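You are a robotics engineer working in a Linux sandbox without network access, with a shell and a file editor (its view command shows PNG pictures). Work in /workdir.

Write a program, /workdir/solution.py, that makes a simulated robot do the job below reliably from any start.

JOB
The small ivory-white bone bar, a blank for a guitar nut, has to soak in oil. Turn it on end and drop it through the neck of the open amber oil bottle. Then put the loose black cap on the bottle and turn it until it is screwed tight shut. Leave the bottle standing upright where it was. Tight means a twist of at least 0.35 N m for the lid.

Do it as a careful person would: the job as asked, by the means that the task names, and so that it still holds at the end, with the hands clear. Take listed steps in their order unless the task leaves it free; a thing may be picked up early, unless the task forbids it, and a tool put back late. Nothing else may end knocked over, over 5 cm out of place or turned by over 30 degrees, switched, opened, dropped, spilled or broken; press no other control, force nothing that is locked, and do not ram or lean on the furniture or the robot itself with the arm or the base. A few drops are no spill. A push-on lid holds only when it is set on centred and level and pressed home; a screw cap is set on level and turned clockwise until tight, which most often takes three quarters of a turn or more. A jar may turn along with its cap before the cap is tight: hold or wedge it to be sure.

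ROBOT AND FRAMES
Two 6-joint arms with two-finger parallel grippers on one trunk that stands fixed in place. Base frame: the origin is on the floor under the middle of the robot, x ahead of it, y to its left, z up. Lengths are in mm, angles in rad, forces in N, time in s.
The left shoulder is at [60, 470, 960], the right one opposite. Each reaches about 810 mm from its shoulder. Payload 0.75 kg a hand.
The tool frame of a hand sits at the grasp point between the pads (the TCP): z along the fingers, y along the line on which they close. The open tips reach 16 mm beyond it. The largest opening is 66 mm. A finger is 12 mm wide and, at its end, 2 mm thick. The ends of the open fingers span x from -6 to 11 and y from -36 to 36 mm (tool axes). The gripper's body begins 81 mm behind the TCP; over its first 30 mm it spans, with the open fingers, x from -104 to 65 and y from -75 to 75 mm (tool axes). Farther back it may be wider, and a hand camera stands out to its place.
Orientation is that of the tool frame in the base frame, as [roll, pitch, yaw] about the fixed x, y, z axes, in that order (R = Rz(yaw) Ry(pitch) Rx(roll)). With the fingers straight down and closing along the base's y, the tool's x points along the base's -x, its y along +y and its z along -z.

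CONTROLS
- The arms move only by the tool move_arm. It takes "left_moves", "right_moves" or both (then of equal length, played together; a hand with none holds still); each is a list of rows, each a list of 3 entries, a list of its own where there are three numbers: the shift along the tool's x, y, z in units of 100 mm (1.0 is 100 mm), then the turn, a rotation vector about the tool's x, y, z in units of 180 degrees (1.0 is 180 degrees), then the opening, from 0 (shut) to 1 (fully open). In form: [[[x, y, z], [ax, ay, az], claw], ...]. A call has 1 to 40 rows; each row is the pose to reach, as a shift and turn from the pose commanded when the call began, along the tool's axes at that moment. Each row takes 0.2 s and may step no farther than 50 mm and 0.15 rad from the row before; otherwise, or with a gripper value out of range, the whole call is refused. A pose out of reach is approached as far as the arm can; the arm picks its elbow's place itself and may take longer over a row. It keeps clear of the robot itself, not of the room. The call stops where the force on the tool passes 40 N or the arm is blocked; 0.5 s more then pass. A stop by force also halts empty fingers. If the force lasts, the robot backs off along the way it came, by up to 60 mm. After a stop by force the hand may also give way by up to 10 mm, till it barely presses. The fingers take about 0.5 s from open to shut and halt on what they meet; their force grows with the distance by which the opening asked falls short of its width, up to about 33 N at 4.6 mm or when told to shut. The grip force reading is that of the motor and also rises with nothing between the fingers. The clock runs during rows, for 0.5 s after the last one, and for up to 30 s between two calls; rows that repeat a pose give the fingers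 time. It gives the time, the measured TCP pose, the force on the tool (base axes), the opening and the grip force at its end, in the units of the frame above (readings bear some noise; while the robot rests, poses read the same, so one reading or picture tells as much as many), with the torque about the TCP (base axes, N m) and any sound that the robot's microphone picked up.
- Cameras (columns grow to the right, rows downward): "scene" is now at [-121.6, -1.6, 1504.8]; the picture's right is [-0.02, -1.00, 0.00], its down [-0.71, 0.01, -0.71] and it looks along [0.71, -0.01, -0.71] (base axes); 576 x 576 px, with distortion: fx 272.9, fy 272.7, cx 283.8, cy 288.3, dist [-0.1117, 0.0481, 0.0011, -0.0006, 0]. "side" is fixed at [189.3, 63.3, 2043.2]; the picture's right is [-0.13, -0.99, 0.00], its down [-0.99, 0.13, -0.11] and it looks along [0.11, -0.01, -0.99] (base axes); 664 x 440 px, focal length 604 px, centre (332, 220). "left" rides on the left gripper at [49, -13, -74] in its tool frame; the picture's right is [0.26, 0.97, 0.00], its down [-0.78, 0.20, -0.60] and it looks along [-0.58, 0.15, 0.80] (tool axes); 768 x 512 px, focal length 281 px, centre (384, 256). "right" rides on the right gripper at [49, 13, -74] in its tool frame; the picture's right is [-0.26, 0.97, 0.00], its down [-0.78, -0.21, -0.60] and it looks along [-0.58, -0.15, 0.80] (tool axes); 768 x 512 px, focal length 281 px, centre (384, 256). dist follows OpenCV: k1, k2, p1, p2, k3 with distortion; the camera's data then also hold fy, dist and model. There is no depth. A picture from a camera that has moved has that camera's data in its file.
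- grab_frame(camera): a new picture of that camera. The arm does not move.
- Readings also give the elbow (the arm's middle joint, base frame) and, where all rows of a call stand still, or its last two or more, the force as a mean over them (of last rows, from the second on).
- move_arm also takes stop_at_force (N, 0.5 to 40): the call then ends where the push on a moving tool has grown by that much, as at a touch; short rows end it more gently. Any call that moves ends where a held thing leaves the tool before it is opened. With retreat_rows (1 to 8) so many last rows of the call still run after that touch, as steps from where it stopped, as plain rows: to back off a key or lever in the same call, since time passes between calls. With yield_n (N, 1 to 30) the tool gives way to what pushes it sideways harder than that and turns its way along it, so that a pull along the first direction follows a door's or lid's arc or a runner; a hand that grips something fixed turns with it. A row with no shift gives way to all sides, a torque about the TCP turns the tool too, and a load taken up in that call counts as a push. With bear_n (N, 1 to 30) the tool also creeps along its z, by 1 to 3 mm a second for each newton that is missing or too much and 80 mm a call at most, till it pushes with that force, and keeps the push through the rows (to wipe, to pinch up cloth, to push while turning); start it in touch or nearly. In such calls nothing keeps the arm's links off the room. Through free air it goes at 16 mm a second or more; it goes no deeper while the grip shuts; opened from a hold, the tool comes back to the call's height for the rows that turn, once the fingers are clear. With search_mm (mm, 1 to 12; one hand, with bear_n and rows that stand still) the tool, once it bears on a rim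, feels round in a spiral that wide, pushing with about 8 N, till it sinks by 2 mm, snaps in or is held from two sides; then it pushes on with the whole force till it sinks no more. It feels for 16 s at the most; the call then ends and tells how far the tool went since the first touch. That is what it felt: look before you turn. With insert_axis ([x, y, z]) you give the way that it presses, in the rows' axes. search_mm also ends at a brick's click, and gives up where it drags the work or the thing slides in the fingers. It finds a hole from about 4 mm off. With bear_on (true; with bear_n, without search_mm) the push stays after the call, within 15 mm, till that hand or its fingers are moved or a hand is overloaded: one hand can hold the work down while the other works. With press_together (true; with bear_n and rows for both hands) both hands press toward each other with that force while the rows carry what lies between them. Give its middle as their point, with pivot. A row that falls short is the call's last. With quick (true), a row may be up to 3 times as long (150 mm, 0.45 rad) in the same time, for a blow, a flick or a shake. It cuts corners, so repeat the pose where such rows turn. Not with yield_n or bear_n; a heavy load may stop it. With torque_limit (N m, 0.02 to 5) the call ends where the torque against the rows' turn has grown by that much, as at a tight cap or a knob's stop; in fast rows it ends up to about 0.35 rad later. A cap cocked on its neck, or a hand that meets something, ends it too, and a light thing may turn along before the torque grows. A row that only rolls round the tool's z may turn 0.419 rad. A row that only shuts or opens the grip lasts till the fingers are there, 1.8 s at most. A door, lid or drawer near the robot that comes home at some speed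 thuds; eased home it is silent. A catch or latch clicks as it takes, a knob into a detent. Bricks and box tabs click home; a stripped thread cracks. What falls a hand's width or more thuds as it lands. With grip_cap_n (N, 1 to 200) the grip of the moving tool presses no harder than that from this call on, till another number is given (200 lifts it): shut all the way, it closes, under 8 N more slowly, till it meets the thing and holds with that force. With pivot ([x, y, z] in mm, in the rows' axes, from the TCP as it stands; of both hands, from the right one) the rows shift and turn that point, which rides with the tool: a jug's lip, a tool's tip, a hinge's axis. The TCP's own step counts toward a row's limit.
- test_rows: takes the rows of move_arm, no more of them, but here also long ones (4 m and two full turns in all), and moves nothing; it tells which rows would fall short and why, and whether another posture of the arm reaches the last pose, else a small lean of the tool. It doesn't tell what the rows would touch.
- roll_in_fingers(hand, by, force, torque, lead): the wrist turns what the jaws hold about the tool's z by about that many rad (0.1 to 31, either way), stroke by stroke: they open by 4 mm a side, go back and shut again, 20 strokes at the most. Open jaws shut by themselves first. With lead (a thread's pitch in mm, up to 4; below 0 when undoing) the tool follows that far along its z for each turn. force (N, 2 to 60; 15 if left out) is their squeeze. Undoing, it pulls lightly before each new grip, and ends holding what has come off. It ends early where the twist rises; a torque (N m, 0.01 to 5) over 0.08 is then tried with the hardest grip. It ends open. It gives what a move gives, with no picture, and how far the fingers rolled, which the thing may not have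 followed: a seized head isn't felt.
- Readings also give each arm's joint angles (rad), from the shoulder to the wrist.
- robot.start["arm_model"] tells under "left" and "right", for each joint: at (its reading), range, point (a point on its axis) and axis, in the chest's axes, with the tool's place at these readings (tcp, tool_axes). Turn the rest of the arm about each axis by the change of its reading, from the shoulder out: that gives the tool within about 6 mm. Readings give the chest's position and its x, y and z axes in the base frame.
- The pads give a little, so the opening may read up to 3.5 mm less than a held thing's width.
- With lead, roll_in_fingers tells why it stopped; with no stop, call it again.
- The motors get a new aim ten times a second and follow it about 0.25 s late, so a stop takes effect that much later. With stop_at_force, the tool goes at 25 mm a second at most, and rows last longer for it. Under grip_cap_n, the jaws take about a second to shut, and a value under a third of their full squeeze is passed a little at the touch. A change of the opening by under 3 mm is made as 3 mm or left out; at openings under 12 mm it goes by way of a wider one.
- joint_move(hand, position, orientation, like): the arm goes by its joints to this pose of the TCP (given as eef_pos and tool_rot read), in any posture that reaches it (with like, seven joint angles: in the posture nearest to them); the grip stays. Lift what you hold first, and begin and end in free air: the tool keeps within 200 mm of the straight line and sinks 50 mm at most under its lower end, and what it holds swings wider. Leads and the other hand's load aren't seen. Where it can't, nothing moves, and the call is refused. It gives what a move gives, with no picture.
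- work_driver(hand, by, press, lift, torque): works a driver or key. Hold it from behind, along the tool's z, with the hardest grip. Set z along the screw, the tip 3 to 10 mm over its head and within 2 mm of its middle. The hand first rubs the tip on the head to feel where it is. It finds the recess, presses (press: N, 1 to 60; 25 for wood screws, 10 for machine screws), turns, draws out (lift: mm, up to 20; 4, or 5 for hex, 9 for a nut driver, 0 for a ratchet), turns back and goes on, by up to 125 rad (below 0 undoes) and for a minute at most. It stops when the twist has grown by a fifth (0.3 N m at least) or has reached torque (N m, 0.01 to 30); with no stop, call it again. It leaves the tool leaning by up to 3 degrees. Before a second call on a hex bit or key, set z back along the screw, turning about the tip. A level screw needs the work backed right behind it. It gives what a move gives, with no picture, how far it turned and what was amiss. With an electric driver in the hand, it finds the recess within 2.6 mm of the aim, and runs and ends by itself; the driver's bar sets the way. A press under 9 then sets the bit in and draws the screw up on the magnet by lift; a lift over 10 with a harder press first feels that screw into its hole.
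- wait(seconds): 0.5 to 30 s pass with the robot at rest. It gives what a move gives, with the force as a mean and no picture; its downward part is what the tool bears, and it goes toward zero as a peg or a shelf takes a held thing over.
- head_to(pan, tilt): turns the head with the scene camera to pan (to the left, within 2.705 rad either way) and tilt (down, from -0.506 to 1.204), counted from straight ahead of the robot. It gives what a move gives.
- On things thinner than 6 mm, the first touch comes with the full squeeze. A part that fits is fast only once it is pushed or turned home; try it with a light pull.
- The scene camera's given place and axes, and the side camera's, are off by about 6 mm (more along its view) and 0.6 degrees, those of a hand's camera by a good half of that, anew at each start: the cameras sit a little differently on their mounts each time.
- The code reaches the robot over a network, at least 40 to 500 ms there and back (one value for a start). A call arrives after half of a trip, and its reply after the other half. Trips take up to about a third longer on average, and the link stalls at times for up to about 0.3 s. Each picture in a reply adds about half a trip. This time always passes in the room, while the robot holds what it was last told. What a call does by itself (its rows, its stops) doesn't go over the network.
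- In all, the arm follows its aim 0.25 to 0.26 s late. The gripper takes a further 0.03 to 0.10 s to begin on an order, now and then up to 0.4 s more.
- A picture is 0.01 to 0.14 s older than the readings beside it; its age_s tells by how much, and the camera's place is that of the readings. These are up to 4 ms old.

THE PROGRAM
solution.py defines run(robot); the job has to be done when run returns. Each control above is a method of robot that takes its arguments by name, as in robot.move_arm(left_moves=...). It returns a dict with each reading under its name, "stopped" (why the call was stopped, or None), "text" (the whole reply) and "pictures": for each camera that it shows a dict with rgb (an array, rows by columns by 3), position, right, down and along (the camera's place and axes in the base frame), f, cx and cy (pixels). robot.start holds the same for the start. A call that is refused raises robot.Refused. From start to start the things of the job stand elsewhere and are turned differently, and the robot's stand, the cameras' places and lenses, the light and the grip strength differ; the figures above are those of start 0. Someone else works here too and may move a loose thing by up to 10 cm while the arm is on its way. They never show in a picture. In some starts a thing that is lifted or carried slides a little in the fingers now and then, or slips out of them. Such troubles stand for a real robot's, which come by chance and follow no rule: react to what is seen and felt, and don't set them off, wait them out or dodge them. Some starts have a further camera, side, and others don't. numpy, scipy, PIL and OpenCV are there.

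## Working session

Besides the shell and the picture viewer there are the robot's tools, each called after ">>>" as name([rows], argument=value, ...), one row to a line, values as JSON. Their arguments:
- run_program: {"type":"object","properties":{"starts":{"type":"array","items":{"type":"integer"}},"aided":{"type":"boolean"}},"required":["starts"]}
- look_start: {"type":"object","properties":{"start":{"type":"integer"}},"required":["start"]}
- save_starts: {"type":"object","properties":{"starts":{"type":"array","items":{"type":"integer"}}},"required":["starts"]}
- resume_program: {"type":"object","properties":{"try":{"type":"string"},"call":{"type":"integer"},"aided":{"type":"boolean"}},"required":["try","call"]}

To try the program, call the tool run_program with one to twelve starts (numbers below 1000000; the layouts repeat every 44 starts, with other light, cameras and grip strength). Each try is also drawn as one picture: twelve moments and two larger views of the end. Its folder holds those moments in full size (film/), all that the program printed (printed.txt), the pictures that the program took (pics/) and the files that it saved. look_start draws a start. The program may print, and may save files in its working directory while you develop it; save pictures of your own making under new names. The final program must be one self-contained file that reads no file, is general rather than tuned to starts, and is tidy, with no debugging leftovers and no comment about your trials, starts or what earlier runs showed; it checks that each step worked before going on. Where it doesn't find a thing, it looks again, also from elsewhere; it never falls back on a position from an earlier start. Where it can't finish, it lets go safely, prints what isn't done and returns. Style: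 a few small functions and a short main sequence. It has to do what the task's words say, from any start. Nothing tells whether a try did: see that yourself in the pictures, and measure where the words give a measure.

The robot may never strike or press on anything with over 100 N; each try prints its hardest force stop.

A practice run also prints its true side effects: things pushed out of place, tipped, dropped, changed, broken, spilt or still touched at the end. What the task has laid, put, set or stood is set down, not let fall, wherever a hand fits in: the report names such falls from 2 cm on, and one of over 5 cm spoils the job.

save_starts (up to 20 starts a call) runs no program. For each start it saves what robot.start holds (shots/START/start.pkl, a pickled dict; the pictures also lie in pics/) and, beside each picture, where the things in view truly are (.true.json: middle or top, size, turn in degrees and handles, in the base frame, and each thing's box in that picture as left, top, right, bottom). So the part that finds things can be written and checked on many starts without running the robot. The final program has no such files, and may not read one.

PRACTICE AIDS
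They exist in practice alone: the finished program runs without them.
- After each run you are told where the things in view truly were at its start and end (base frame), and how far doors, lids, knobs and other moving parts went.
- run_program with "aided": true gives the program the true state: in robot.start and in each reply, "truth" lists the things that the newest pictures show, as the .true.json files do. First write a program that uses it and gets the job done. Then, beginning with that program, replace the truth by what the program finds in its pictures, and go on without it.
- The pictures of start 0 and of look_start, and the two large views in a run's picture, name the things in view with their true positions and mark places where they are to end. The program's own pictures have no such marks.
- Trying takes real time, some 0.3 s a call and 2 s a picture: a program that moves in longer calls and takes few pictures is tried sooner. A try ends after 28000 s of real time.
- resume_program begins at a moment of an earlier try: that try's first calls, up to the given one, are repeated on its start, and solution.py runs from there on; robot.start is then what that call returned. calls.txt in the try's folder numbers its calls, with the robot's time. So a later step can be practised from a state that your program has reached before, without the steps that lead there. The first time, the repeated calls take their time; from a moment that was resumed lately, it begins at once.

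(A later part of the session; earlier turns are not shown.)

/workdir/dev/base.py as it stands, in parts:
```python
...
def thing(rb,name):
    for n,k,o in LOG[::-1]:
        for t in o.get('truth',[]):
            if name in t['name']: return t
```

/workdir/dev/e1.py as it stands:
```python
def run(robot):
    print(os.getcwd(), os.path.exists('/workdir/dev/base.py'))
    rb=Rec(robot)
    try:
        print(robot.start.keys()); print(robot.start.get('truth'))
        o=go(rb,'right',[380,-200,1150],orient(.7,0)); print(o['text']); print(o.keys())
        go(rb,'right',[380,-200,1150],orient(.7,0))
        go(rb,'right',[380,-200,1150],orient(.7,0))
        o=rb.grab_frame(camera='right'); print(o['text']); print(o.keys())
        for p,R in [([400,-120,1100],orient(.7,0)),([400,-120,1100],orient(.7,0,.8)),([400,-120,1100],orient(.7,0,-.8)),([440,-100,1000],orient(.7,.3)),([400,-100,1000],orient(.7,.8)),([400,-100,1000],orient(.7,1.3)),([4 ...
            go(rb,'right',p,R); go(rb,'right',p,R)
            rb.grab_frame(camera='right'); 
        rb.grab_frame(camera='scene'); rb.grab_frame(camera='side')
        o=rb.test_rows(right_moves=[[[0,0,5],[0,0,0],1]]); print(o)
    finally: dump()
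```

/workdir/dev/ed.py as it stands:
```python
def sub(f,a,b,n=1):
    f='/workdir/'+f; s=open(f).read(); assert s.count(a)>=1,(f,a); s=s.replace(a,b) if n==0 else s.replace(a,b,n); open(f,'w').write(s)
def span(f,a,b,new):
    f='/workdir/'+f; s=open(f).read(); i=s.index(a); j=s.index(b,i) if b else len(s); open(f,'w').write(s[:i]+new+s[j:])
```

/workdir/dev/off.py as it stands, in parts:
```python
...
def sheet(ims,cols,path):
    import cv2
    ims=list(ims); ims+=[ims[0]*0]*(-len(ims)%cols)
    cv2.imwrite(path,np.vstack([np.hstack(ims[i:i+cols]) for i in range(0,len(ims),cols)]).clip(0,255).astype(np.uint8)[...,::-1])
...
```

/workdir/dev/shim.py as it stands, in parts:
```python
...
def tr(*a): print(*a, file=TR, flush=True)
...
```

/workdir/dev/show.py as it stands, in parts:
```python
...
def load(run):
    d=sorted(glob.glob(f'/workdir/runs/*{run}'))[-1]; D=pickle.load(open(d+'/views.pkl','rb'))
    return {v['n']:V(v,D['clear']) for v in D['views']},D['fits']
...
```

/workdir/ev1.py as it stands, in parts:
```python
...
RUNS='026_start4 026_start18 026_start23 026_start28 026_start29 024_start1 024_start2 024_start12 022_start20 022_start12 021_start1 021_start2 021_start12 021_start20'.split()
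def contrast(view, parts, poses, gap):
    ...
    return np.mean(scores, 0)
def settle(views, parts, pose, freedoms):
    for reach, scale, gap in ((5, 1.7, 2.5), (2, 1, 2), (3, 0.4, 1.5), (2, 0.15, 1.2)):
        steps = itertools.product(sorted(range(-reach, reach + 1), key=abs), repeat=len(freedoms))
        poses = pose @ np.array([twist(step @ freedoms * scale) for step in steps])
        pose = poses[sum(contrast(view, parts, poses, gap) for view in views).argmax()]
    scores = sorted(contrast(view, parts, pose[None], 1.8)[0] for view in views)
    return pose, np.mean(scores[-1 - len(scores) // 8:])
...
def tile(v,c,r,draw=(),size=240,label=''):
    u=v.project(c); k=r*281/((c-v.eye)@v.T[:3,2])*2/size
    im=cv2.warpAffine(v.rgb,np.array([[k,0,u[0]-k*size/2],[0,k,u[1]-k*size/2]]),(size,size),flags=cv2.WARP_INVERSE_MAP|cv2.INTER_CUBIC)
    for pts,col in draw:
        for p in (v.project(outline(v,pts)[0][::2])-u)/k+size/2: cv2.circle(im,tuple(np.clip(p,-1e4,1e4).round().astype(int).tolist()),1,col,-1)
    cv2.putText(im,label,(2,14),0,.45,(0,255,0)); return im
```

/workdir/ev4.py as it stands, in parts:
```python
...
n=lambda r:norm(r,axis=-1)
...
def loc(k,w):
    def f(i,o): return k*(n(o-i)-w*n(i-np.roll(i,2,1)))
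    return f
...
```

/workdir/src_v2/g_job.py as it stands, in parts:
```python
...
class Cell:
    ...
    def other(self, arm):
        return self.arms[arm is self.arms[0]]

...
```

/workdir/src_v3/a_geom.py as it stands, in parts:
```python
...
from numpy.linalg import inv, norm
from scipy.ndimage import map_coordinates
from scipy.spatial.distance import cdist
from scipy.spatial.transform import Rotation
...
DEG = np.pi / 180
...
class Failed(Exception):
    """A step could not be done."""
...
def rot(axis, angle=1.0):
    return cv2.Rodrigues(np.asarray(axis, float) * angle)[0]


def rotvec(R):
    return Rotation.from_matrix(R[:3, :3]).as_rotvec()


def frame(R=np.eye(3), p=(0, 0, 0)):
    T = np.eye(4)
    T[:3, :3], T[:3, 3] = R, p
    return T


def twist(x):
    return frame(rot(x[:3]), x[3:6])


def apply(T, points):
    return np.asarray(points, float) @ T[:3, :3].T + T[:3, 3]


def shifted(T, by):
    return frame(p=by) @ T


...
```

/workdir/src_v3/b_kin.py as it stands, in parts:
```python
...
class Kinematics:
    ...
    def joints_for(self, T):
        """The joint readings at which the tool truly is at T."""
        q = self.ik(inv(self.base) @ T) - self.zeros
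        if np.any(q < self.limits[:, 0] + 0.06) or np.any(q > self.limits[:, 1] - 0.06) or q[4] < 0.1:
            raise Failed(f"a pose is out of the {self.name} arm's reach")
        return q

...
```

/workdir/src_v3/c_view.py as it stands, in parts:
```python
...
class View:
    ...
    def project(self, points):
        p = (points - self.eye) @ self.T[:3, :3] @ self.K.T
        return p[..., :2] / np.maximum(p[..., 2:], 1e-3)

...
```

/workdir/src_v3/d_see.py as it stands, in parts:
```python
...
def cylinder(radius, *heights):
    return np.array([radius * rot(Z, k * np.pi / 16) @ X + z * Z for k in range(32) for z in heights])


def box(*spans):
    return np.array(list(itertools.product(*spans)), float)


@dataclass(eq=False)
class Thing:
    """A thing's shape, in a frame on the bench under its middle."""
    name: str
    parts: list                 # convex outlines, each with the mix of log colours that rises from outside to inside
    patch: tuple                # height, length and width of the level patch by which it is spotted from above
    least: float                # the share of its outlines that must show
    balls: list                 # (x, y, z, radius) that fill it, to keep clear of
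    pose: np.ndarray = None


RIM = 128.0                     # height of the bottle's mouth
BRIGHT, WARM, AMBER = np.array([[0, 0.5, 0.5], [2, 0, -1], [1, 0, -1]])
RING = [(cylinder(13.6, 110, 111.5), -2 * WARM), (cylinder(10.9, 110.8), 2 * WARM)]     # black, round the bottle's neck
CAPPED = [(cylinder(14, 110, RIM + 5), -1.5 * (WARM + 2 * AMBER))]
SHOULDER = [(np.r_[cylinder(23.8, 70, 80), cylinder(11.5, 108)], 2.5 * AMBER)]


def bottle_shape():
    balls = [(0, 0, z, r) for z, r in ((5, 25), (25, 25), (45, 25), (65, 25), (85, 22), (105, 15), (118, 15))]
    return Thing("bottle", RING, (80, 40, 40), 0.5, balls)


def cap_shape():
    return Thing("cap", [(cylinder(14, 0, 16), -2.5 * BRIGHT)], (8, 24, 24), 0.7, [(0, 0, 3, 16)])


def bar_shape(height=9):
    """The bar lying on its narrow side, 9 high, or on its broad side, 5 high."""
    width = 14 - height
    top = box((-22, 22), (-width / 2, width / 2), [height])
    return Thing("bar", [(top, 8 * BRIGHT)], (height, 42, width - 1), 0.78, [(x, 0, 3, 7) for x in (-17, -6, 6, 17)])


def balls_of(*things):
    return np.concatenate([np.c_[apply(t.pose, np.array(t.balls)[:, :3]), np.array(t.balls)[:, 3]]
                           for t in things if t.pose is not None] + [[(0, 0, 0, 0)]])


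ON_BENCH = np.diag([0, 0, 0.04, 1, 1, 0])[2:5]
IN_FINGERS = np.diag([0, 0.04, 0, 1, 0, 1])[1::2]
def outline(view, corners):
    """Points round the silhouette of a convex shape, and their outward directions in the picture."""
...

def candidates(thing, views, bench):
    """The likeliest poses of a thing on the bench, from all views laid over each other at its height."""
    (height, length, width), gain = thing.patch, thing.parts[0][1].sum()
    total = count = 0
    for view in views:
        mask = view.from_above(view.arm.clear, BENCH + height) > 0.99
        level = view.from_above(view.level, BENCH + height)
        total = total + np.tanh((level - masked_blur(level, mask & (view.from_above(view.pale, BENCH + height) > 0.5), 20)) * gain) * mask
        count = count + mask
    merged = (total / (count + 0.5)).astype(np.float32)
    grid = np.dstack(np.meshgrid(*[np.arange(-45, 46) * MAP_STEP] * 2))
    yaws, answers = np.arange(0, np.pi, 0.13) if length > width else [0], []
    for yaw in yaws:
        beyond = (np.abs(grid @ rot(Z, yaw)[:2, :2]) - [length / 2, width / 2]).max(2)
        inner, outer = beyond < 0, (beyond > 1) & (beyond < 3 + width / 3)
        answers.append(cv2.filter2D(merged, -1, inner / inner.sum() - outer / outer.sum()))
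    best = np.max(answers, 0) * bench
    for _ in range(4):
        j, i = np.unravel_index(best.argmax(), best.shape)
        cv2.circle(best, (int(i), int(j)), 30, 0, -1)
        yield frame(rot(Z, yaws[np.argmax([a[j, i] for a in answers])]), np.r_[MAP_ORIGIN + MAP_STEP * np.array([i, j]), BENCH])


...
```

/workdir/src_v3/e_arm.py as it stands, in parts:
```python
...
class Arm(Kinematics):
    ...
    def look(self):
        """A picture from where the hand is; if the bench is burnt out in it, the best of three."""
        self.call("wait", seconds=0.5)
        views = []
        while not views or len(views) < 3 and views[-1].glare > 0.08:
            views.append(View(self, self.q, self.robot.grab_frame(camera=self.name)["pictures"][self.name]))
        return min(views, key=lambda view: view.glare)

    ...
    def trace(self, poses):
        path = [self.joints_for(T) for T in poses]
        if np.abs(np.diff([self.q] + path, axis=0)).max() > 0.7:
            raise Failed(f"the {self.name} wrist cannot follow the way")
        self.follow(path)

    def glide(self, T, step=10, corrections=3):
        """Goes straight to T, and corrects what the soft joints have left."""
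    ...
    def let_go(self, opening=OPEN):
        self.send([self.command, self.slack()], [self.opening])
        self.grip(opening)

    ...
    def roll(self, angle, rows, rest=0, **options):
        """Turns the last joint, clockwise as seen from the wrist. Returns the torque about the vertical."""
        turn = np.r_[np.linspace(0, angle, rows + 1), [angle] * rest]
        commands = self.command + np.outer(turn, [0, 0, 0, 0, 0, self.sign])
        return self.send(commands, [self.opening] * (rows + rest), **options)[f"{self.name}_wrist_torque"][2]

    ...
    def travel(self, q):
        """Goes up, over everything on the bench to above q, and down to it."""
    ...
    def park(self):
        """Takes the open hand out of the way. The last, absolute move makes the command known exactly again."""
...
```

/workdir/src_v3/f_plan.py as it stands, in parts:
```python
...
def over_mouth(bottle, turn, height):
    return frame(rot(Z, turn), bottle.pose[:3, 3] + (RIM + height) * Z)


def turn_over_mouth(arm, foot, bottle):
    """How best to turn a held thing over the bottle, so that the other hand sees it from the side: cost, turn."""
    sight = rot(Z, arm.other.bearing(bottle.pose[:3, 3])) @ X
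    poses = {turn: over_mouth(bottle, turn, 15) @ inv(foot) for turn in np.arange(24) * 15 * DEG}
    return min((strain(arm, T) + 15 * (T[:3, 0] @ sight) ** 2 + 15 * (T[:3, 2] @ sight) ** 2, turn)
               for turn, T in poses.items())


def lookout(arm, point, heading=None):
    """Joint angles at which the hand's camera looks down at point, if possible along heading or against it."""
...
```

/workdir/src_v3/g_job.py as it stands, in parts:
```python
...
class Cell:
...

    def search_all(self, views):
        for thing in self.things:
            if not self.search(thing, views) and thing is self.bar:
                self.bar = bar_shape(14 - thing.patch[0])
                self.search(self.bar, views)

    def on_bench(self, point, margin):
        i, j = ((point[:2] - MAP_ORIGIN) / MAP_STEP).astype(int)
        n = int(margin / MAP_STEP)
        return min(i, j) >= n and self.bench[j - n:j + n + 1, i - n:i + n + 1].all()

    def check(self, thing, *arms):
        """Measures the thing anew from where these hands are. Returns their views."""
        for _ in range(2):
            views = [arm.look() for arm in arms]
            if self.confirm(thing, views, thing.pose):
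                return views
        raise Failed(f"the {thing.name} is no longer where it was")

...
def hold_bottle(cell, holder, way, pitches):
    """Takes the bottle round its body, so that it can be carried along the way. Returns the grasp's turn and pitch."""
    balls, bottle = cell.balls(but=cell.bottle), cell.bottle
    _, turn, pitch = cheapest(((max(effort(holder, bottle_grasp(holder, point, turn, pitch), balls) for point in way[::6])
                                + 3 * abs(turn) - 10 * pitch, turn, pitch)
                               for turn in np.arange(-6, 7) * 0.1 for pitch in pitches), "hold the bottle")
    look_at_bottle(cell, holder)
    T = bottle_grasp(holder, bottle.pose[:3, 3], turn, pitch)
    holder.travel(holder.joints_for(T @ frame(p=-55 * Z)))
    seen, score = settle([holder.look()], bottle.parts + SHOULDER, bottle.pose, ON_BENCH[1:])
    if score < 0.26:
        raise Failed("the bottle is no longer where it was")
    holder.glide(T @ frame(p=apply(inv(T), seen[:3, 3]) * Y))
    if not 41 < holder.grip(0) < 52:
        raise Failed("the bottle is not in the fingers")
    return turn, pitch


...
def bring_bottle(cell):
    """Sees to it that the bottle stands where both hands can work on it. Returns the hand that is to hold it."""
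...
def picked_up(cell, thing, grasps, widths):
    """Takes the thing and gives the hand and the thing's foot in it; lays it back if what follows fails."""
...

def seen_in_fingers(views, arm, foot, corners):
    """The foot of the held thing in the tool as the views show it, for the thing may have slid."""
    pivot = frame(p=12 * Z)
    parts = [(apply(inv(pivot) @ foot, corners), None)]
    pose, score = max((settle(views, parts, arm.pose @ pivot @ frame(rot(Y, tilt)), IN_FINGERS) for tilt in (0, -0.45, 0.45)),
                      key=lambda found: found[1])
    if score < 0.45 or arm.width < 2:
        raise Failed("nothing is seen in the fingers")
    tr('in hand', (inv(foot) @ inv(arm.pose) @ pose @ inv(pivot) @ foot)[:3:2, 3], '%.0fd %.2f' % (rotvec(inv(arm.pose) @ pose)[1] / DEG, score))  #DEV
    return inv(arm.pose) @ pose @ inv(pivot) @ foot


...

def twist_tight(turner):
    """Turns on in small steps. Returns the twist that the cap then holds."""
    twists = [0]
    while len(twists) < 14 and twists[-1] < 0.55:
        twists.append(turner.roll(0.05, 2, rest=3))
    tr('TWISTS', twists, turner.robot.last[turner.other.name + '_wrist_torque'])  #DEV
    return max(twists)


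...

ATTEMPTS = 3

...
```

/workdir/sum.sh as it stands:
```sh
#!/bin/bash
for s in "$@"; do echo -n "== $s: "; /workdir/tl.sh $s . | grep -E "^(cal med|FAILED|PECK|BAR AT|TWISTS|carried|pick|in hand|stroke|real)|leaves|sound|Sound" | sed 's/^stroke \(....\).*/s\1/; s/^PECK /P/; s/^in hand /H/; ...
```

View /workdir/pics/m.png

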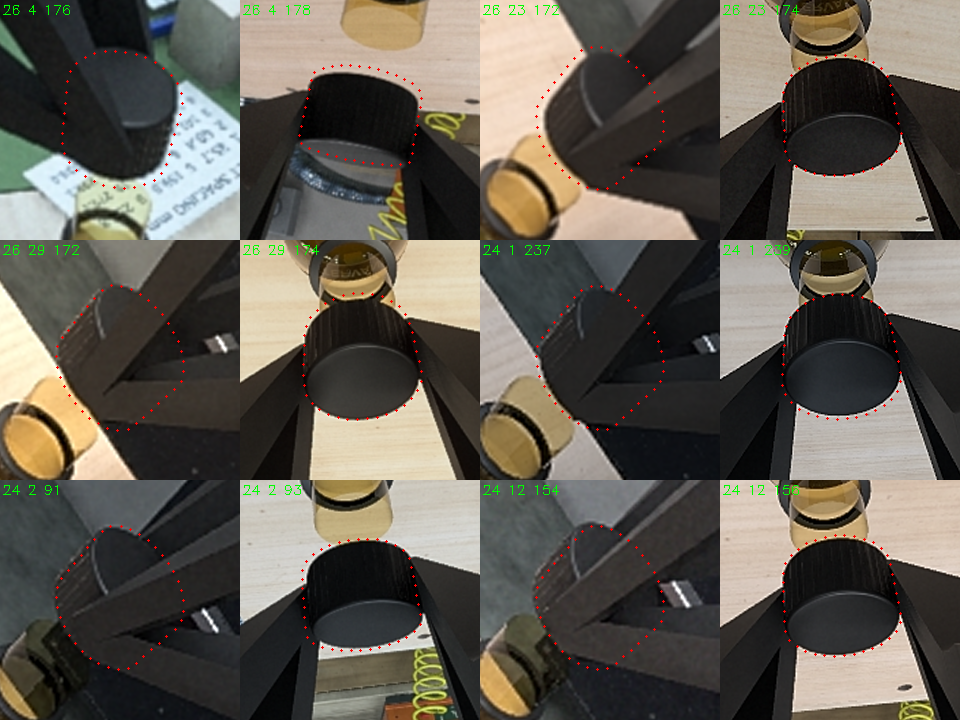

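```bash
cd /workdir; python3 - <<'E'
s=open('ev1.py').read()
s=s.replace("""        pose = poses[sum(contrast(view, parts, poses, gap) for view in views).argmax()]""","""        pose = poses[(np.mean([contrast(view, parts, poses, gap) for view in views],0)-PEN[0]*norm(steps,axis=1)).argmax()]""")
s=s.replace("""    for reach, scale, gap in ((5, 1.7, 2.5), (2, 1, 2), (3, 0.4, 1.5), (2, 0.15, 1.2)):
        steps = itertools.product(sorted(range(-reach, reach + 1), key=abs), repeat=len(freedoms))
        poses = pose @ np.array([twist(step @ freedoms * scale) for step in steps])
""","""    start,best=pose,0
    for reach, scale, gap in ((5, 1.7, 2.5), (2, 1, 2), (3, 0.4, 1.5), (2, 0.15, 1.2)):
        steps = best+scale*np.array(list(itertools.product(sorted(range(-reach, reach + 1), key=abs), repeat=len(freedoms))))
        poses = start @ np.array([twist(step @ freedoms) for step in steps])
""")
s=s.replace("""        pose = poses[(np.mean([contrast(view, parts, poses, gap) for view in views],0)-PEN[0]*norm(steps,axis=1)).argmax()]""","""        k = (np.mean([contrast(view, parts, poses, gap) for view in views],0)-PEN[0]*norm(steps,axis=1)).argmax(); pose,best=poses[k],steps[k]""")
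s=s.replace("def settle(","PEN=[0]\ndef settle(")
s+='''
import re,glob
def truths(run):
    T={}
    for l in open(sorted(glob.glob(f'/workdir/runs/*{run}'))[-1]+'/trace.txt'):
        m=re.match(r'\\s+truth #(\\d+)',l)
        if m: T[int(m[1])]={a:(np.array(eval(b)),t) for a,b,t in re.findall(r'(\\w+) (\\[[^]]*\\]) y\\S+ t(\\S+)',l)}
    return T
'''
open('ev1.py','w').write(s)
E
cat > ev6.py <<'E'
from ev4 import *
dark=lambda i,o:-4*(i-o).min(-1)
sil,top=cylinder(14,0,16),cylinder(13.6,16)
M=dict(sil=([(sil,dark)],[1],0),both=([(sil,dark),(top,loc(6,1))],[1],0),bothp=([(sil,dark),(top,loc(6,1))],[1],.005),two=([(sil,dark),(top,loc(6,1))],[0,1],.005),locs=([(sil,loc(6,2)),(top,loc(6,2))],[0,1],.005))
for run in RUNS:
    views,fits=load(run); done=set(); TT=truths(run)
    for ns,parts,P0,P1,F,sc in fits:
        if len(F)==2: B=P1
        if F.shape==(3,6) and F[0,1] and len(parts[0][0])==64 and ns[0] not in done and len(ns)==2:
            done.add(ns[0]); c=parts[0][0]; foot=c[::2].mean(0); up=(c[1]-c[0])/16; G=frame(np.c_[np.cross(Y,up),Y,up],foot)
            t={**TT[ns[0]],**TT[ns[1]]}; true=t['lid'][0]-t['bottle'][0]+[0,0,64]; out=[]
            def err(P):
                d=apply(P@G,8*Z)-B[:3,3]-true; e=rot(Z,0).T@(P@G)[:3,:3].T@d; return '%.1f %.1f %.1f %.0fd'%(*e,np.arcsin(np.cross(P[:3,1],Z)@(P@G)[:3,2])/DEG)
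            out.append(err(P0)+' |')
            for k,(m,use,pen) in M.items():
                PEN[0]=pen; P,s=settle([views[ns[u]] for u in use],[(apply(G,a),b) for a,b in m],P0,F); out.append(err(P)+' %.0f |'%(100*s))
            print(run[1:3]+run[9:],ns[0],'t',t['lid'][1],*out)
E
time python3 ev6.py
```

```text
264 176 t 0 -0.0 1.4 -2.2 0d | 5.0 1.4 -3.2 13d 64 | 10.0 1.4 -3.9 12d 81 | 2.1 1.4 -1.6 -0d 83 | -0.4 1.4 -1.0 1d 75 | -0.6 1.4 -0.9 0d 60 |
264 189 t 47 -1.3 1.0 -1.5 1d | -3.1 1.0 -1.6 2d 52 | -4.9 1.0 -2.5 -25d 49 | -5.6 1.0 -2.8 -22d 47 | -3.3 1.0 -0.8 -15d 49 | 2.9 1.0 -2.2 -14d 16 |
264 205 t 0 -0.1 1.4 -0.4 0d | 3.5 1.4 -2.3 11d 71 | 6.5 1.4 -3.3 10d 65 | 5.4 1.4 -3.6 12d 78 | 1.5 1.4 -0.8 -1d 78 | 1.9 1.4 -1.1 -1d 73 |
264 221 t 35 -0.3 1.2 -1.3 -0d | -4.4 1.2 -1.3 -22d 58 | 6.8 1.2 -3.0 -24d 85 | 4.2 1.2 -3.1 -23d 79 | -0.0 1.2 -0.1 -7d 42 | -3.0 1.2 -0.2 -5d 9 |
264 237 t 0 3.0 0.8 -1.0 -0d | 4.3 0.8 -3.2 13d 68 | 10.6 0.8 -4.3 12d 81 | 8.2 0.8 -4.2 12d 80 | 0.2 0.8 -1.3 0d 70 | 1.6 0.8 -1.5 -0d 70 |
2623 172 t 1 0.5 0.1 -0.5 0d | 2.8 0.1 -1.9 1d 77 | 1.7 0.1 -1.0 -1d 87 | 1.7 0.1 -1.0 -1d 87 | -0.2 0.1 0.4 2d 82 | -0.2 0.1 0.4 2d 75 |
2629 172 t 0 -0.9 0.3 0.0 -0d | 1.2 0.3 -1.5 -2d 71 | 1.2 0.3 -1.1 0d 78 | 1.2 0.3 -1.0 -0d 78 | -0.6 0.3 0.3 2d 67 | -0.7 0.3 0.4 1d 37 |
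241 237 t 0 -0.0 -0.1 0.4 0d | 0.5 -0.1 -1.2 -4d 74 | 1.0 -0.1 -1.5 0d 84 | 1.0 -0.1 -1.5 0d 84 | -0.5 -0.1 0.2 3d 77 | -0.7 -0.1 0.2 0d 52 |
242 91 t 0 -2.0 -0.6 0.3 0d | 2.6 -0.6 -2.4 -3d 79 | 2.4 -0.6 -2.3 -2d 89 | 2.5 -0.6 -2.3 -2d 89 | -0.7 -0.6 -0.7 3d 77 | -1.2 -0.6 -0.4 1d 40 |
242 106 t 2 -0.2 -1.2 -0.2 -0d | 3.9 -1.2 -3.3 -7d 76 | 3.7 -1.2 -2.3 -3d 87 | 3.8 -1.2 -2.5 -3d 86 | -0.5 -1.2 -0.4 1d 69 | 3.4 -1.2 -2.3 -3d 82 |
2412 154 t 0 -1.3 1.0 -0.2 0d | -0.5 1.0 -0.7 -1d 79 | 0.1 1.0 -1.3 -1d 87 | -0.0 1.0 -1.2 -1d 87 | -0.5 1.0 -0.7 -1d 87 | 0.1 1.0 -1.1 -0d 73 |
real	0m29.486s
user	0m20.029s
sys	0m1.993s
```

```bash
cd /workdir; cat > ev6.py <<'E'
from ev4 import *
dark=lambda i,o:-4*(i-o).min(-1)
sil,top=cylinder(14,0,16),cylinder(13.6,16)
m=[(sil,dark),(top,loc(6,1))]; PEN[0]=.005
for run in RUNS:
    views,fits=load(run); done=set(); TT=truths(run)
    for ns,parts,P0,P1,F,sc in fits:
        if len(F)==2: B=P1
        if F.shape==(3,6) and F[0,1] and len(parts[0][0])==64 and ns[0] not in done and len(ns)==2:
            done.add(ns[0]); c=parts[0][0]; foot=c[::2].mean(0); up=(c[1]-c[0])/16; G=frame(np.c_[np.cross(Y,up),Y,up],foot)
            t={**TT[ns[0]],**TT[ns[1]]}; true=t['lid'][0]-t['bottle'][0]+[0,0,64]; out=[]
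            def err(P):
                d=apply(P@G,8*Z)-B[:3,3]-true; e=rot(Z,0).T@(P@G)[:3,:3].T@d; return '%.1f %.1f %.0fd'%(*e[::2],np.arcsin(np.cross(P[:3,1],Z)@(P@G)[:3,2])/DEG)
            for a in (0,-.6,.6):
                vs=[views[u] for u in ns]; pp=[(apply(G,a),b) for a,b in m]
                P,s=settle(vs,pp,P0@frame(rot(Y,a)),F); out.append(err(P)+' %.0f/%.0f |'%(100*s,100*np.mean([contrast(v,pp,P[None],1.8) for v in vs])))
            print(run[1:3]+run[9:],ns[0],'t',t['lid'][1],*out)
E
time python3 ev6.py
```

```text
264 176 t 0 -0.4 -1.0 1d 75/62 | 1.0 1.1 -13d 53/37 | -2.2 0.2 37d 61/57 |
264 189 t 47 -3.3 -0.8 -15d 49/42 | -2.4 -0.5 -46d 55/53 | -1.3 -1.9 35d 54/32 |
264 205 t 0 1.5 -0.8 -1d 78/51 | 1.8 0.9 -12d 58/37 | -3.2 -0.2 34d 65/56 |
264 221 t 35 -0.0 -0.1 -7d 42/42 | -0.2 -0.3 -34d 58/56 | -3.5 -1.1 14d 38/33 |
264 237 t 0 0.2 -1.3 0d 70/55 | 4.0 -1.2 -10d 57/41 | -1.9 -0.0 34d 62/53 |
2623 172 t 1 -0.2 0.4 2d 82/64 | -1.0 -0.4 -11d 43/42 | -0.0 -0.4 59d 60/58 |
2629 172 t 0 -0.6 0.3 2d 67/51 | -1.6 1.6 -35d 59/36 | 1.2 0.7 16d 46/33 |
241 237 t 0 -0.5 0.2 3d 77/55 | -1.0 -1.0 -23d 51/30 | -0.7 0.4 7d 64/50 |
242 91 t 0 -0.7 -0.7 3d 77/53 | 0.5 -2.6 -9d 47/36 | 3.1 -0.7 51d 62/43 |
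242 106 t 2 -0.5 -0.4 1d 69/48 | 0.3 -2.9 -16d 38/34 | 3.9 0.7 46d 53/40 |
2412 154 t 0 -0.5 -0.7 -1d 87/60 | -2.1 -1.7 -44d 61/39 | -3.5 4.1 30d 43/35 |
real	0m34.983s
user	0m19.533s
sys	0m1.820s
```

```bash
cd /workdir; cat > ev7.py <<'E'
from ev4 import *
w=lambda r:(2*r[...,:2]-r[...,2:]).max(-1)
sil=cylinder(14,110,RIM+5); top=cylinder(13.6,RIM+4)
M=dict(old=[(sil,lambda i,o:(i-o)@(-1.5*(WARM+2*AMBER)))],ring=[(sil,lambda i,o:2*w(o-i))],ring3=[(sil,lambda i,o:3*w(o-i))],
 w43=[(sil,lambda i,o:1.5*(4*(o-i)[...,:2]-3*(o-i)[...,2:]).max(-1))],loc=[(sil,loc(6,1))],wl=[(sil,lambda i,o:3*w(o-i)-3*n(i-np.roll(i,2,1)))])
rng=np.random.default_rng(0); S={k:[] for k in M}; N={k:[] for k in M}; D={k:[] for k in M}; ims=[]; PEN[0]=.005
for run in RUNS:
    views,fits=load(run)
    for ns,parts,P0,P1,F,sc in fits:
        if len(parts)==1 and len(parts[0][0])==64 and len(F)==2 and parts[0][0][0,2]==110 and run[2] in '46':
            v=views[ns[0]]; offs=[rot(Z,rng.uniform(0,7))@X*rng.uniform(25,70) for _ in range(4)]
            ims.append(tile(v,apply(P1,120*Z),32,[(apply(P1,sil),(255,0,0))],150,f'{run[9:]} {ns[0]} {sc:.2f}'))
            for k,m in M.items():
                P,s=settle([v],m,P0,F); S[k].append(s); D[k].append(norm(P[:3,3]-P1[:3,3]))
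                N[k]+=[settle([v],m,shifted(P1,d),F)[1] for d in offs]
for k in M: print(k,len(S[k]),'pos',(100*np.sort(S[k])[:8]).round(),'med %.2f'%np.median(S[k]),'neg',(100*np.sort(N[k])[-6:]).round(),'d',np.sort(D[k])[-5:],np.median(D[k]).round(2))
sheet(ims,8,'pics/m.png')
E
time python3 ev7.py
```

```text
old 24 pos [40. 41. 41. 44. 50. 53. 57. 57.] med 0.74 neg [25. 26. 26. 26. 30. 34.] d [0.1 0.1 0.1 0.2 0.2] 0.0
ring 24 pos [29. 30. 34. 40. 44. 48. 53. 65.] med 0.78 neg [38. 39. 39. 41. 41. 41.] d [0.8 1.1 7.5 8.  8.7] 0.21
ring3 24 pos [36. 38. 40. 43. 49. 54. 58. 70.] med 0.86 neg [47. 47. 47. 50. 52. 52.] d [0.8 1.2 7.4 7.7 8.5] 0.31
w43 24 pos [41. 42. 48. 52. 54. 55. 57. 69.] med 0.78 neg [30. 31. 32. 34. 36. 36.] d [0.2 0.2 0.3 0.4 1.1] 0.1
loc 24 pos [57. 66. 71. 72. 80. 81. 82. 82.] med 0.91 neg [56. 59. 60. 64. 73. 77.] d [0.9 0.9 1.1 1.5 2.8] 0.59
wl 24 pos [ 1.  3. 16. 21. 32. 35. 49. 55.] med 0.73 neg [15. 15. 19. 20. 21. 22.] d [0.8 0.8 1.1 1.3 2.7] 0.33
real	0m38.499s
user	0m22.002s
sys	0m1.728s
```

View /workdir/pics/m.png

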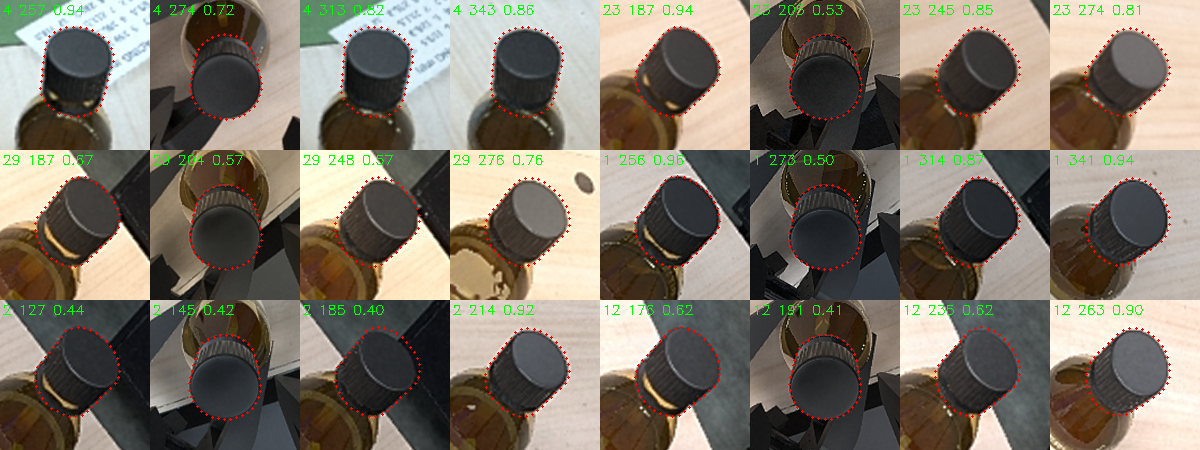

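```bash
cd /workdir; python3 - <<'E'
s=open('ev7.py').read()
a=s.index('M=dict'); b=s.index('rng=')
s=s[:a]+'''w43=lambda i,o:1.5*(4*(o-i)[...,:2]-3*(o-i)[...,2:]).max(-1)
old=lambda i,o:(i-o)@(-1.5*(WARM+2*AMBER))
M=dict(a=[(sil,w43),(top,loc(6,1))],b=[(sil,w43),(top,loc(8,2))],c=[(sil,old),(top,loc(8,2))],d=[(sil,w43),(sil,loc(8,2))],e=[(sil,loc(8,2))],f=[(sil,w43),(cylinder(13.6,RIM+3),loc(8,2))],g=[(sil,w43),(cylinder(13.6,RIM+5),loc(8,2))])
'''+s[b:]
open('ev7.py','w').write(s)
E
time python3 ev7.py; cat > ev2.py <<'E'
from ev4 import *
body=np.r_[cylinder(23.8,1,80),cylinder(11.5,108)]
M=dict(a=[(body,loc(6,2))],b=[(body,loc(8,2))],c=[(body,loc(8,3))],d=[(body,loc(6,1))])
rng=np.random.default_rng(0); S={k:[] for k in M}; N={k:[] for k in M}; D={k:[] for k in M};PEN[0]=.005
for run in RUNS:
    views,fits=load(run)
    for ns,parts,P0,P1,F,sc in fits:
        if len(parts[-1][0])==96 and ns!=[352]:
            v=views[ns[0]]; offs=[rot(Z,rng.uniform(0,7))@X*rng.uniform(25,70) for _ in range(4)]
            for k,m in M.items():
                P,s=settle([v],m,P0,F); S[k].append(s); D[k].append(apply(inv(v.tool),P[:3,3])-apply(inv(v.tool),P0[:3,3]))
                N[k]+=[settle([v],m,shifted(P1,d),F)[1] for d in offs]
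for k in M: d=np.array(D[k]); print(k,len(S[k]),'pos',(100*np.sort(S[k])[:6]).round(),'med %.2f'%np.median(S[k]),'neg',(100*np.sort(N[k])[-8:]).round(),'y',np.percentile(d[:,1],[0,10,50,90,100]),'z',np.percentile(d[:,2],[0,10,50,90,100]))
E
python3 ev2.py
```

```text
a 24 pos [66. 66. 67. 69. 70. 74. 75. 81.] med 0.88 neg [37. 40. 41. 42. 42. 43.] d [0.4 0.8 1.  1.1 1.5] 0.26
b 24 pos [61. 64. 65. 66. 70. 72. 74. 79.] med 0.87 neg [28. 28. 31. 31. 36. 38.] d [0.7 0.8 1.  1.1 1.5] 0.3
c 24 pos [61. 63. 65. 66. 66. 69. 72. 73.] med 0.85 neg [21. 24. 27. 27. 28. 30.] d [0.7 0.8 1.  1.1 1.6] 0.28
d 24 pos [44. 44. 45. 47. 57. 57. 67. 67.] med 0.74 neg [24. 25. 26. 27. 28. 30.] d [0.7 0.7 0.7 0.8 2. ] 0.38
e 24 pos [21. 35. 46. 54. 57. 61. 65. 65.] med 0.74 neg [39. 42. 45. 49. 50. 50.] d [0.8 1.  1.1 1.2 2.8] 0.55
f 24 pos [61. 61. 62. 65. 70. 71. 71. 71.] med 0.87 neg [27. 31. 32. 32. 36. 37.] d [1.  1.  1.2 1.6 2. ] 0.75
g 24 pos [63. 64. 64. 69. 70. 71. 75. 80.] med 0.87 neg [26. 29. 30. 33. 37. 39.] d [0.7 0.7 0.8 1.  2.5] 0.34
a 45 pos [1. 5. 6. 6. 8. 9.] med 0.20 neg [ 5.  5.  6.  6.  6.  6.  7. 15.] y [-2.  -1.7 -0.6  0.3  1.4] z [-3.5 -1.8 -0.4  3.8  8.2]
b 45 pos [ 1.  4.  6.  7.  8. 10.] med 0.21 neg [ 5.  5.  6.  6.  7.  8.  8. 14.] y [-2.1 -1.7 -0.5  0.3  1.3] z [-3.5 -2.   0.   4.   8. ]
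c 45 pos [-21. -19. -16. -14. -13. -13.] med 0.00 neg [-6. -5. -5. -5. -3. -3. -2. -1.] y [-2.2 -1.7 -0.5  0.4  2.3] z [-4.5 -2.4  0.6  3.6  7.8]
d 45 pos [28. 31. 34. 36. 37. 37.] med 0.45 neg [25. 27. 27. 28. 29. 29. 30. 32.] y [-2.  -1.7 -0.3  0.4  1.2] z [-3.9 -2.1  0.3  3.7  8.3]
real	0m35.961s
user	0m27.801s
sys	0m1.886s
```

```bash
cd /workdir; cat > ev8.py <<'E'
import ev1
from ev1 import *
n=lambda r:norm(r,axis=-1)
def contrast(view, parts, poses, gap):
    scores, moves = [], poses @ inv(poses[0])
    if not hasattr(view,'img'): view.img=np.where(view.arm.clear[...,None], view.colour, np.nan).astype(np.float32)
    for corners, tone in parts:
        points, out = outline(view, apply(poses[0], corners))
        pixels = view.project(points @ moves[:, :3, :3].transpose(0, 2, 1) + moves[:, None, :3, 3])
        def at(off): return cv2.remap(view.img, np.clip(pixels+gap*off,-9,9999).astype(np.float32), None, cv2.INTER_LINEAR, borderValue=[np.nan]*3)
        side=out[:,::-1]*[1,-1]
        scores.append(np.nan_to_num(np.tanh(tone(at,out,side))).mean(1))
    return np.mean(scores, 0)
ev1.contrast=contrast
def A(k,w): return lambda at,o,s:k*(n(at(o)-at(-o))-w*n(at(s)-at(-s)))
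def B(k,w): return lambda at,o,s:k*(n(at(o)-at(-o))-w*n(at(s-o)-at(-s-o)))
def C(k,w): return lambda at,o,s:k*(n(at(o)-at(-o))-w*n(at(s-o)-at(-s-o))-w*n(at(s+o)-at(-s+o)))
T=dict(A82=A(8,2),A61=A(6,1),B82=B(8,2),B81=B(8,1),C81=C(8,1),C121=C(12,1.5))
body=np.r_[cylinder(23.8,1,80),cylinder(11.5,108)]; PEN[0]=.005
if __name__=='__main__':
  rng=np.random.default_rng(0); R={}
  for run in RUNS:
    views,fits=load(run); done=set()
    for ns,parts,P0,P1,F,sc in fits:
        v=views[ns[0]]
        if len(parts[-1][0])==96 and ns!=[352]: kind,c='body',body; offs=[rot(Z,rng.uniform(0,7))@X*rng.uniform(25,70) for _ in range(3)]
        elif F.shape==(3,6) and F[0,1] and len(parts[0][0])==8 and ns[0] not in done and ns[0]!=231:
            done.add(ns[0]); kind='bar'; c=parts[0][0].copy(); c[1::2]=c[::2]+(c[1::2]-c[::2])*26/44; e=np.cross(P0[:3,1],Z); offs=[e*np.sign(e@P0[:3,2])*32]
        else: continue
        for k,t in T.items():
            P,s=ev1.settle([v],[(c,t)],P0,F); r=R.setdefault((kind,k),([],[],[])); r[0].append(s); r[1].extend(ev1.settle([v],[(c,t)],shifted(P0,d),F)[1] for d in offs)
            if kind=='bar': d=apply(P,c[::2].mean(0))-apply(P0,c[::2].mean(0)); r[2].append(d[2])
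  for k,(s,ng,d) in R.items(): print(k,'pos',(100*np.sort(s)[:6]).round(),'med %.2f'%np.median(s),'neg',(100*np.sort(ng)[-6:]).round(),np.sort(d)[-4:])
E
time python3 ev8.py
```

```text
('body', 'A82') pos [50. 51. 52. 53. 54. 54.] med 0.63 neg [26. 28. 29. 29. 32. 34.] []
('body', 'A61') pos [59. 60. 61. 65. 66. 66.] med 0.72 neg [40. 44. 45. 46. 49. 50.] []
('body', 'B82') pos [49. 50. 51. 53. 54. 55.] med 0.61 neg [30. 30. 32. 34. 37. 37.] []
('body', 'B81') pos [61. 63. 63. 64. 67. 67.] med 0.74 neg [41. 42. 44. 47. 53. 55.] []
('body', 'C81') pos [41. 43. 45. 49. 49. 49.] med 0.59 neg [21. 21. 22. 28. 28. 28.] []
('body', 'C121') pos [27. 30. 35. 36. 36. 36.] med 0.46 neg [ 9.  9. 11. 12. 14. 16.] []
('bar', 'A82') pos [19. 22. 24. 28. 34. 37.] med 0.67 neg [2. 2. 2. 3. 4. 7.] [8.3 8.3 8.5 8.6]
('bar', 'A61') pos [47. 54. 56. 57. 58. 59.] med 0.77 neg [27. 27. 30. 32. 33. 37.] [5.3 7.4 8.6 9.6]
('bar', 'B82') pos [38. 38. 42. 42. 45. 50.] med 0.68 neg [ 8.  8.  9.  9. 12. 16.] [ 8.3  8.6  8.7 10.3]
('bar', 'B81') pos [59. 65. 65. 65. 65. 66.] med 0.78 neg [26. 27. 27. 30. 31. 34.] [2.5 3.2 3.9 5.7]
('bar', 'C81') pos [14. 22. 23. 23. 24. 25.] med 0.64 neg [-4. -4.  0.  1.  4. 16.] [ 9.7 10.  10.3 10.4]
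('bar', 'C121') pos [-5. -1.  4.  5.  5.  9.] med 0.53 neg [-22. -22. -18. -14. -10.   0.] [ 8.1 10.  10.6 14. ]
real	1m8.757s
user	1m6.731s
sys	0m2.437s
```

```bash
cd /workdir; cat > /tmp/e.py <<'E'
import sys; sys.path.insert(0,'/workdir/dev')
from ed import *
span('src/d_see.py','@dataclass(eq=False)','def balls_of','''@dataclass(eq=False)
class Thing:
    """A thing's shape, in a frame on the bench under its middle.

    A part is a convex shape and the mixes of log colours of which one rises from outside to inside, or None for any edge.
    """
    name: str
    parts: list
    patch: tuple                # height, length and width of the level patch by which it is spotted from above
    least: float                # the share of its outlines that must show
    balls: list                 # (x, y, z, radius) that fill it, to keep clear of
    held: list = None           # the parts that show while it is held over the bottle, from its foot
    pose: np.ndarray = None


RIM = 128.0                     # height of the bottle's mouth
BRIGHT, WARM = np.array([[0, 0.5, 0.5]]), np.array([[4, 0, -2], [0, 4, -2]])
RING = [(cylinder(13.6, 110, 111.5), -WARM), (cylinder(10.9, 110.8), WARM)]     # black, round the bottle's neck
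CAPPED = [(cylinder(14, 110, RIM + 5), np.array([[-6, 0, 4.5]])), (cylinder(13.6, RIM + 4), None)]
FLANKS = [(np.r_[cylinder(23.8, 1, 80), cylinder(11.5, 108)], None)]


def bottle_shape():
    balls = [(0, 0, z, r) for z, r in ((5, 25), (25, 25), (45, 25), (65, 25), (85, 22), (105, 15), (118, 15))]
    return Thing("bottle", RING, (80, 40, 40), 0.5, balls)


def cap_shape():
    outside = cylinder(14, 0, 16), -2.5 * BRIGHT
    return Thing("cap", [outside], (8, 24, 24), 0.7, [(0, 0, 3, 16)], [outside, (cylinder(13.6, 16), None)])


def bar_shape(height=9):
    """The bar lying on its narrow side, 9 high, or on its broad side, 5 high."""
    width = 14 - height
    top = box((-22, 22), (-width / 2, width / 2), [height])
    free_end = box((-height / 2, height / 2), (-width / 2, width / 2), (0, 26))
    balls = [(x, 0, 3, 7) for x in (-17, -6, 6, 17)]
    return Thing("bar", [(top, 8 * BRIGHT)], (height, 42, width - 1), 0.78, balls, [(free_end, None)])


''')
span('src/d_see.py','def contrast','def candidates','''def contrast(view, parts, poses, gap):
    """For each pose, the share of the parts' outlines that lies on edges of the picture."""
    colour, moves, scores = np.where(view.arm.clear[..., None], view.colour, np.float32("nan")), poses @ inv(poses[0]), []
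    for corners, mixes in parts:
        points, out = outline(view, apply(poses[0], corners))
        pixels = view.project(points @ moves[:, :3, :3].transpose(0, 2, 1) + moves[:, None, :3, 3]).clip(-9, 9999)
        side = out[:, ::-1] * [1, -1]
        inner, outer, ahead, behind = (cv2.remap(colour, np.float32(pixels + gap * way), None, cv2.INTER_LINEAR,
                                                 borderValue=[np.nan] * 3) for way in (-out, out, side - out, -side - out))
        if mixes is None:
            rise = 8 * (norm(inner - outer, axis=2) - norm(ahead - behind, axis=2))
        else:
            rise = ((inner - outer) @ mixes.T).max(2)
        scores.append(np.tanh(np.nan_to_num(rise)).mean(1))
    return np.mean(scores, 0)


def settle(views, parts, pose, freedoms):
    """Searches ever finer along the freedoms (twists in the thing's frame) for a near pose that fits the views."""
    best = 0
    for reach, scale, gap in ((5, 1.7, 2.5), (2, 1, 2), (3, 0.4, 1.5), (2, 0.15, 1.2)):
        steps = best + scale * box(*[sorted(range(-reach, reach + 1), key=abs)] * len(freedoms))
        poses = pose @ np.array([twist(x) for x in steps @ freedoms])
        best = steps[np.argmax(sum(contrast(view, parts, poses, gap) for view in views) - 0.007 * norm(steps, axis=1))]
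    pose = pose @ twist(best @ freedoms)
    scores = sorted(contrast(view, parts, pose[None], 1.8)[0] for view in views)
    return pose, np.mean(scores[-1 - len(scores) // 8:])


''')
sub('src/d_see.py','thing.parts[0][1].sum()','thing.parts[0][1][0].sum()')
sub('src/a_geom.py','from scipy.ndimage import map_coordinates\n','')
sub('src/g_job.py','bottle.parts + SHOULDER, bottle.pose, ON_BENCH[1:])\n    if score < 0.26:','FLANKS, bottle.pose, ON_BENCH[1:])\n    if score < 0.48:')
span('src/g_job.py','def seen_in_fingers','def twist_tight','''def seen_in_fingers(views, thing, arm, foot):
    """The foot of the held thing in the tool as the views show it, for the thing may have slid."""
    pivot = frame(p=12 * Z)
    parts = [(apply(inv(pivot) @ foot, corners), mixes) for corners, mixes in thing.held]
    for tilt in (0, -0.6, 0.6):
        pose, score = settle(views, parts, arm.pose @ pivot @ frame(rot(Y, tilt)), IN_FINGERS)
        tr('in hand', (inv(foot) @ inv(arm.pose) @ pose @ inv(pivot) @ foot)[:3:2, 3], '%.0fd %.2f' % (rotvec(inv(arm.pose) @ pose)[1] / DEG, score))  #DEV
        if score > 0.5 and arm.width > 2:
            return inv(arm.pose) @ pose @ inv(pivot) @ foot
    raise Failed(f"the {thing.name} is not seen in the fingers")


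def peck(arm, at_rim):
    """Lowers the hand from just above at_rim. Returns whether it sinks well below."""
    arm.glide(shifted(at_rim, 4 * Z), 4, corrections=2)
    for push, depth in ((10, 2.5), (15, 6)):
        with suppress(Failed):
            arm.glide(shifted(at_rim, -push * Z), 2, corrections=0)
        tr('PECK', (arm.pose[:3, 3] - at_rim[:3, 3]).round())  #DEV
        if arm.pose[2, 3] > at_rim[2, 3] - depth:
            return False
    return True


def lower_onto_neck(cell, thing, arm, foot, eyes):
    """Lines the held thing up with the neck under the cameras of the hands in eyes, and lowers it. Returns its foot.

    Where it meets the rim, it is lifted and tried again a little to one side.
    """
    bottle, watcher = cell.bottle, arm.other
    turn = turn_over_mouth(arm, foot, bottle)[1]
    arm.travel(arm.joints_for(over_mouth(bottle, turn, 25) @ inv(foot)))
    watcher.travel(lookout(watcher, apply(bottle.pose, RIM * Z), turn + np.pi / 2))
    for k in range(18):
        if k % 3 == 0:
            arm.glide(over_mouth(bottle, turn, 18) @ inv(foot), corrections=0)
            foot = seen_in_fingers(cell.check(bottle, *eyes), thing, arm, foot)
        if peck(arm, shifted(over_mouth(bottle, turn, 0) @ inv(foot), 0.6 * np.sqrt(k) * rot(Z, 2.4 * k) @ X)):
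            return foot
    raise Failed(f"the {thing.name} keeps meeting the bottle's rim")


def drop_bar(cell):
    """Turns the bar on end, lets it go when its foot is seen inside the neck, and looks whether it has gone."""
    bring_bottle(cell)
    bar = cell.bar
    with picked_up(cell, bar, bar_grasps, (2, 11)) as (arm, foot):
        foot = lower_onto_neck(cell, bar, arm, foot, [arm.other])
        in_neck = arm.pose @ seen_in_fingers([arm.other.look()], bar, arm, foot)
        x, y, z = apply(inv(cell.bottle.pose), in_neck[:3, 3])
        tr('BAR AT', np.array([x, y, z - RIM]))  #DEV
        if np.hypot(x, y) > 7 or z > RIM - 2:
            raise Failed("the bar is not inside the neck")
        arm.let_go(25)
    arm.glide(shifted(arm.pose, 35 * Z), corrections=0)
    gone = contrast(arm.other.look(), bar.held, in_neck[None], 1.8)[0]; tr('GONE %.2f' % gone)  #DEV
    if contrast(arm.other.look(), bar.held, in_neck[None], 1.8)[0] > 0.55:
        raise Failed("the bar has not fallen")
    cell.bar = None


def set_cap(cell):
    """Sets the cap level onto the neck, and looks whether it stays there."""
    bring_bottle(cell)
    with picked_up(cell, cell.cap, cap_grasps, (24, 29)) as (arm, foot):
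        lower_onto_neck(cell, cell.cap, arm, foot, [arm.other, arm])
        arm.let_go(45)
    arm.glide(shifted(arm.pose, 40 * Z), corrections=0)
    arm.park()
    if not cell.capped([arm.other.look(), arm.other.look()]):
        raise Failed("the cap is not seen on the bottle")


''')
sub('src/g_job.py','''    def on_bench(self, point''','''    def capped(self, views):
        """Whether the views show the cap on the bottle; if so, the two are one thing from now on."""
        pose, score = settle(views, CAPPED, self.bottle.pose, ON_BENCH[1:])
        if score > self.bottle.least:
            self.cap, self.bottle.parts, self.bottle.pose = None, CAPPED, pose
        return self.cap is None

    def on_bench(self, point''')
sub('src/g_job.py','ATTEMPTS = 3','ATTEMPTS = 5')
E
python3 /tmp/e.py; sed -i 's/TWISTS|/TWISTS|GONE|/' sum.sh; cat t3.py; ls cache; ls runs | head -40 | tr '\n' ' '
```

```text
import sys; sys.path.insert(0,'dev')
from off import *
import cv2
g=load_src('a','b','c','d'); globals().update({k:v for k,v in g.items() if k[0]!='_'})
for s in sys.argv[1:]:
    s=int(s); arms,V,L=calibrated(g,f'runs/007_start{s}'); B=bench_map(calibrated.spots); T=truth(s)
    for th in (bottle_thing(),cap_thing(),bar_thing()):
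        t=time.time(); out=[]
        for P in candidates(th,V,B):
            P1,sc=settle(V,th.parts,P,ON_BENCH[th.name!='bar':]); out.append(f'{P1[:2,3]} d{norm(P1[:2,3]-P[:2,3]):.0f} {sc:.2f}')
        print(s,th.name,T.get(th.name,np.zeros(2))[:2],*out,'%.0fs'%(time.time()-t))
    im=np.dstack([B*60]*3); 
    for p in ((calibrated.spots-MAP_ORIGIN)/MAP_STEP).astype(int): cv2.circle(im,tuple(p.tolist()),3,(255,255,255),-1)
    cv2.imwrite(f'pics/b{s}.png',cv2.resize(im.transpose(1,0,2)[::-1,::-1],None,fx=.3,fy=.3,interpolation=cv2.INTER_AREA))
1.pkl
12.pkl
18.pkl
2.pkl
20.pkl
23.pkl
28.pkl
29.pkl
4.pkl
004_start5 005_start5 005_start7 006_start5 007_start0 007_start12 007_start20 007_start24 008_start12 009_start12 010_start12 011_start12 012_start12 013_start12 014_start12 015_start12 015_start20 016_start12 017_start12 018_start12 019_start12 020_start12 021_start1 021_start12 021_start2 021_start20 022_start12 022_start20 023_start20 024_start1 024_start12 024_start2 025_start1 026_start18 026_start23 026_start28 026_start29 026_start4 
```

```bash
cd /workdir; cat > /tmp/e.py <<'E'
import sys; sys.path.insert(0,'/workdir/dev')
from ed import *
sub('src/g_job.py','''    def search_all(self, views):
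''','''    def search_all(self, views):
        if self.cap and not self.bar and self.bottle.pose is not None:
            self.capped(views)
''')
E
python3 /tmp/e.py; cat > ev9.py <<'E'
import sys; sys.path.insert(0,'dev')
from show import *
RUNS='026_start4 026_start18 026_start23 026_start28 026_start29 024_start1 024_start2 024_start12 022_start20 021_start1 021_start2 021_start12 021_start20'.split()
a=[];b=[];c=[]
for run in RUNS:
    views,fits=load(run)
    for ns,parts,P0,P1,F,sc in fits:
        if len(parts)==2 and len(parts[0][0])==64 and len(parts[1][0])==32 and len(F)==2 and len(ns)<3:
            a.append((settle([views[ns[0]]],CAPPED,P1,F)[1],run,ns[0])); b.append(settle([views[ns[0]]],RING,P0,F)[1])
        if len(parts)==1 and len(parts[0][0])==64 and len(F)==2 and parts[0][0][0,2]==110 and run[2] in '46':
            c.append(settle([views[ns[0]]],CAPPED,P0,F)[1])
print(sorted(a)[-5:],np.sort(b)[:5]*100,np.sort(c)[:5]*100)
E
time python3 ev9.py; ./mk.sh c
```

```text
[(np.float64(0.2981750948947516), '026_start4', 189), (np.float64(0.29866747050959996), '021_start20', 53), (np.float64(0.30474631696421745), '026_start18', 137), (np.float64(0.3119686906103939), '026_start29', 131), (np.float64(0.38017412789449134), '021_start20', 150)] [67.6 69.2 70.  71.4 71.5] [64.2 66.1 66.6 67.3 69.6]
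real	0m26.926s
user	0m20.169s
sys	0m2.001s
```

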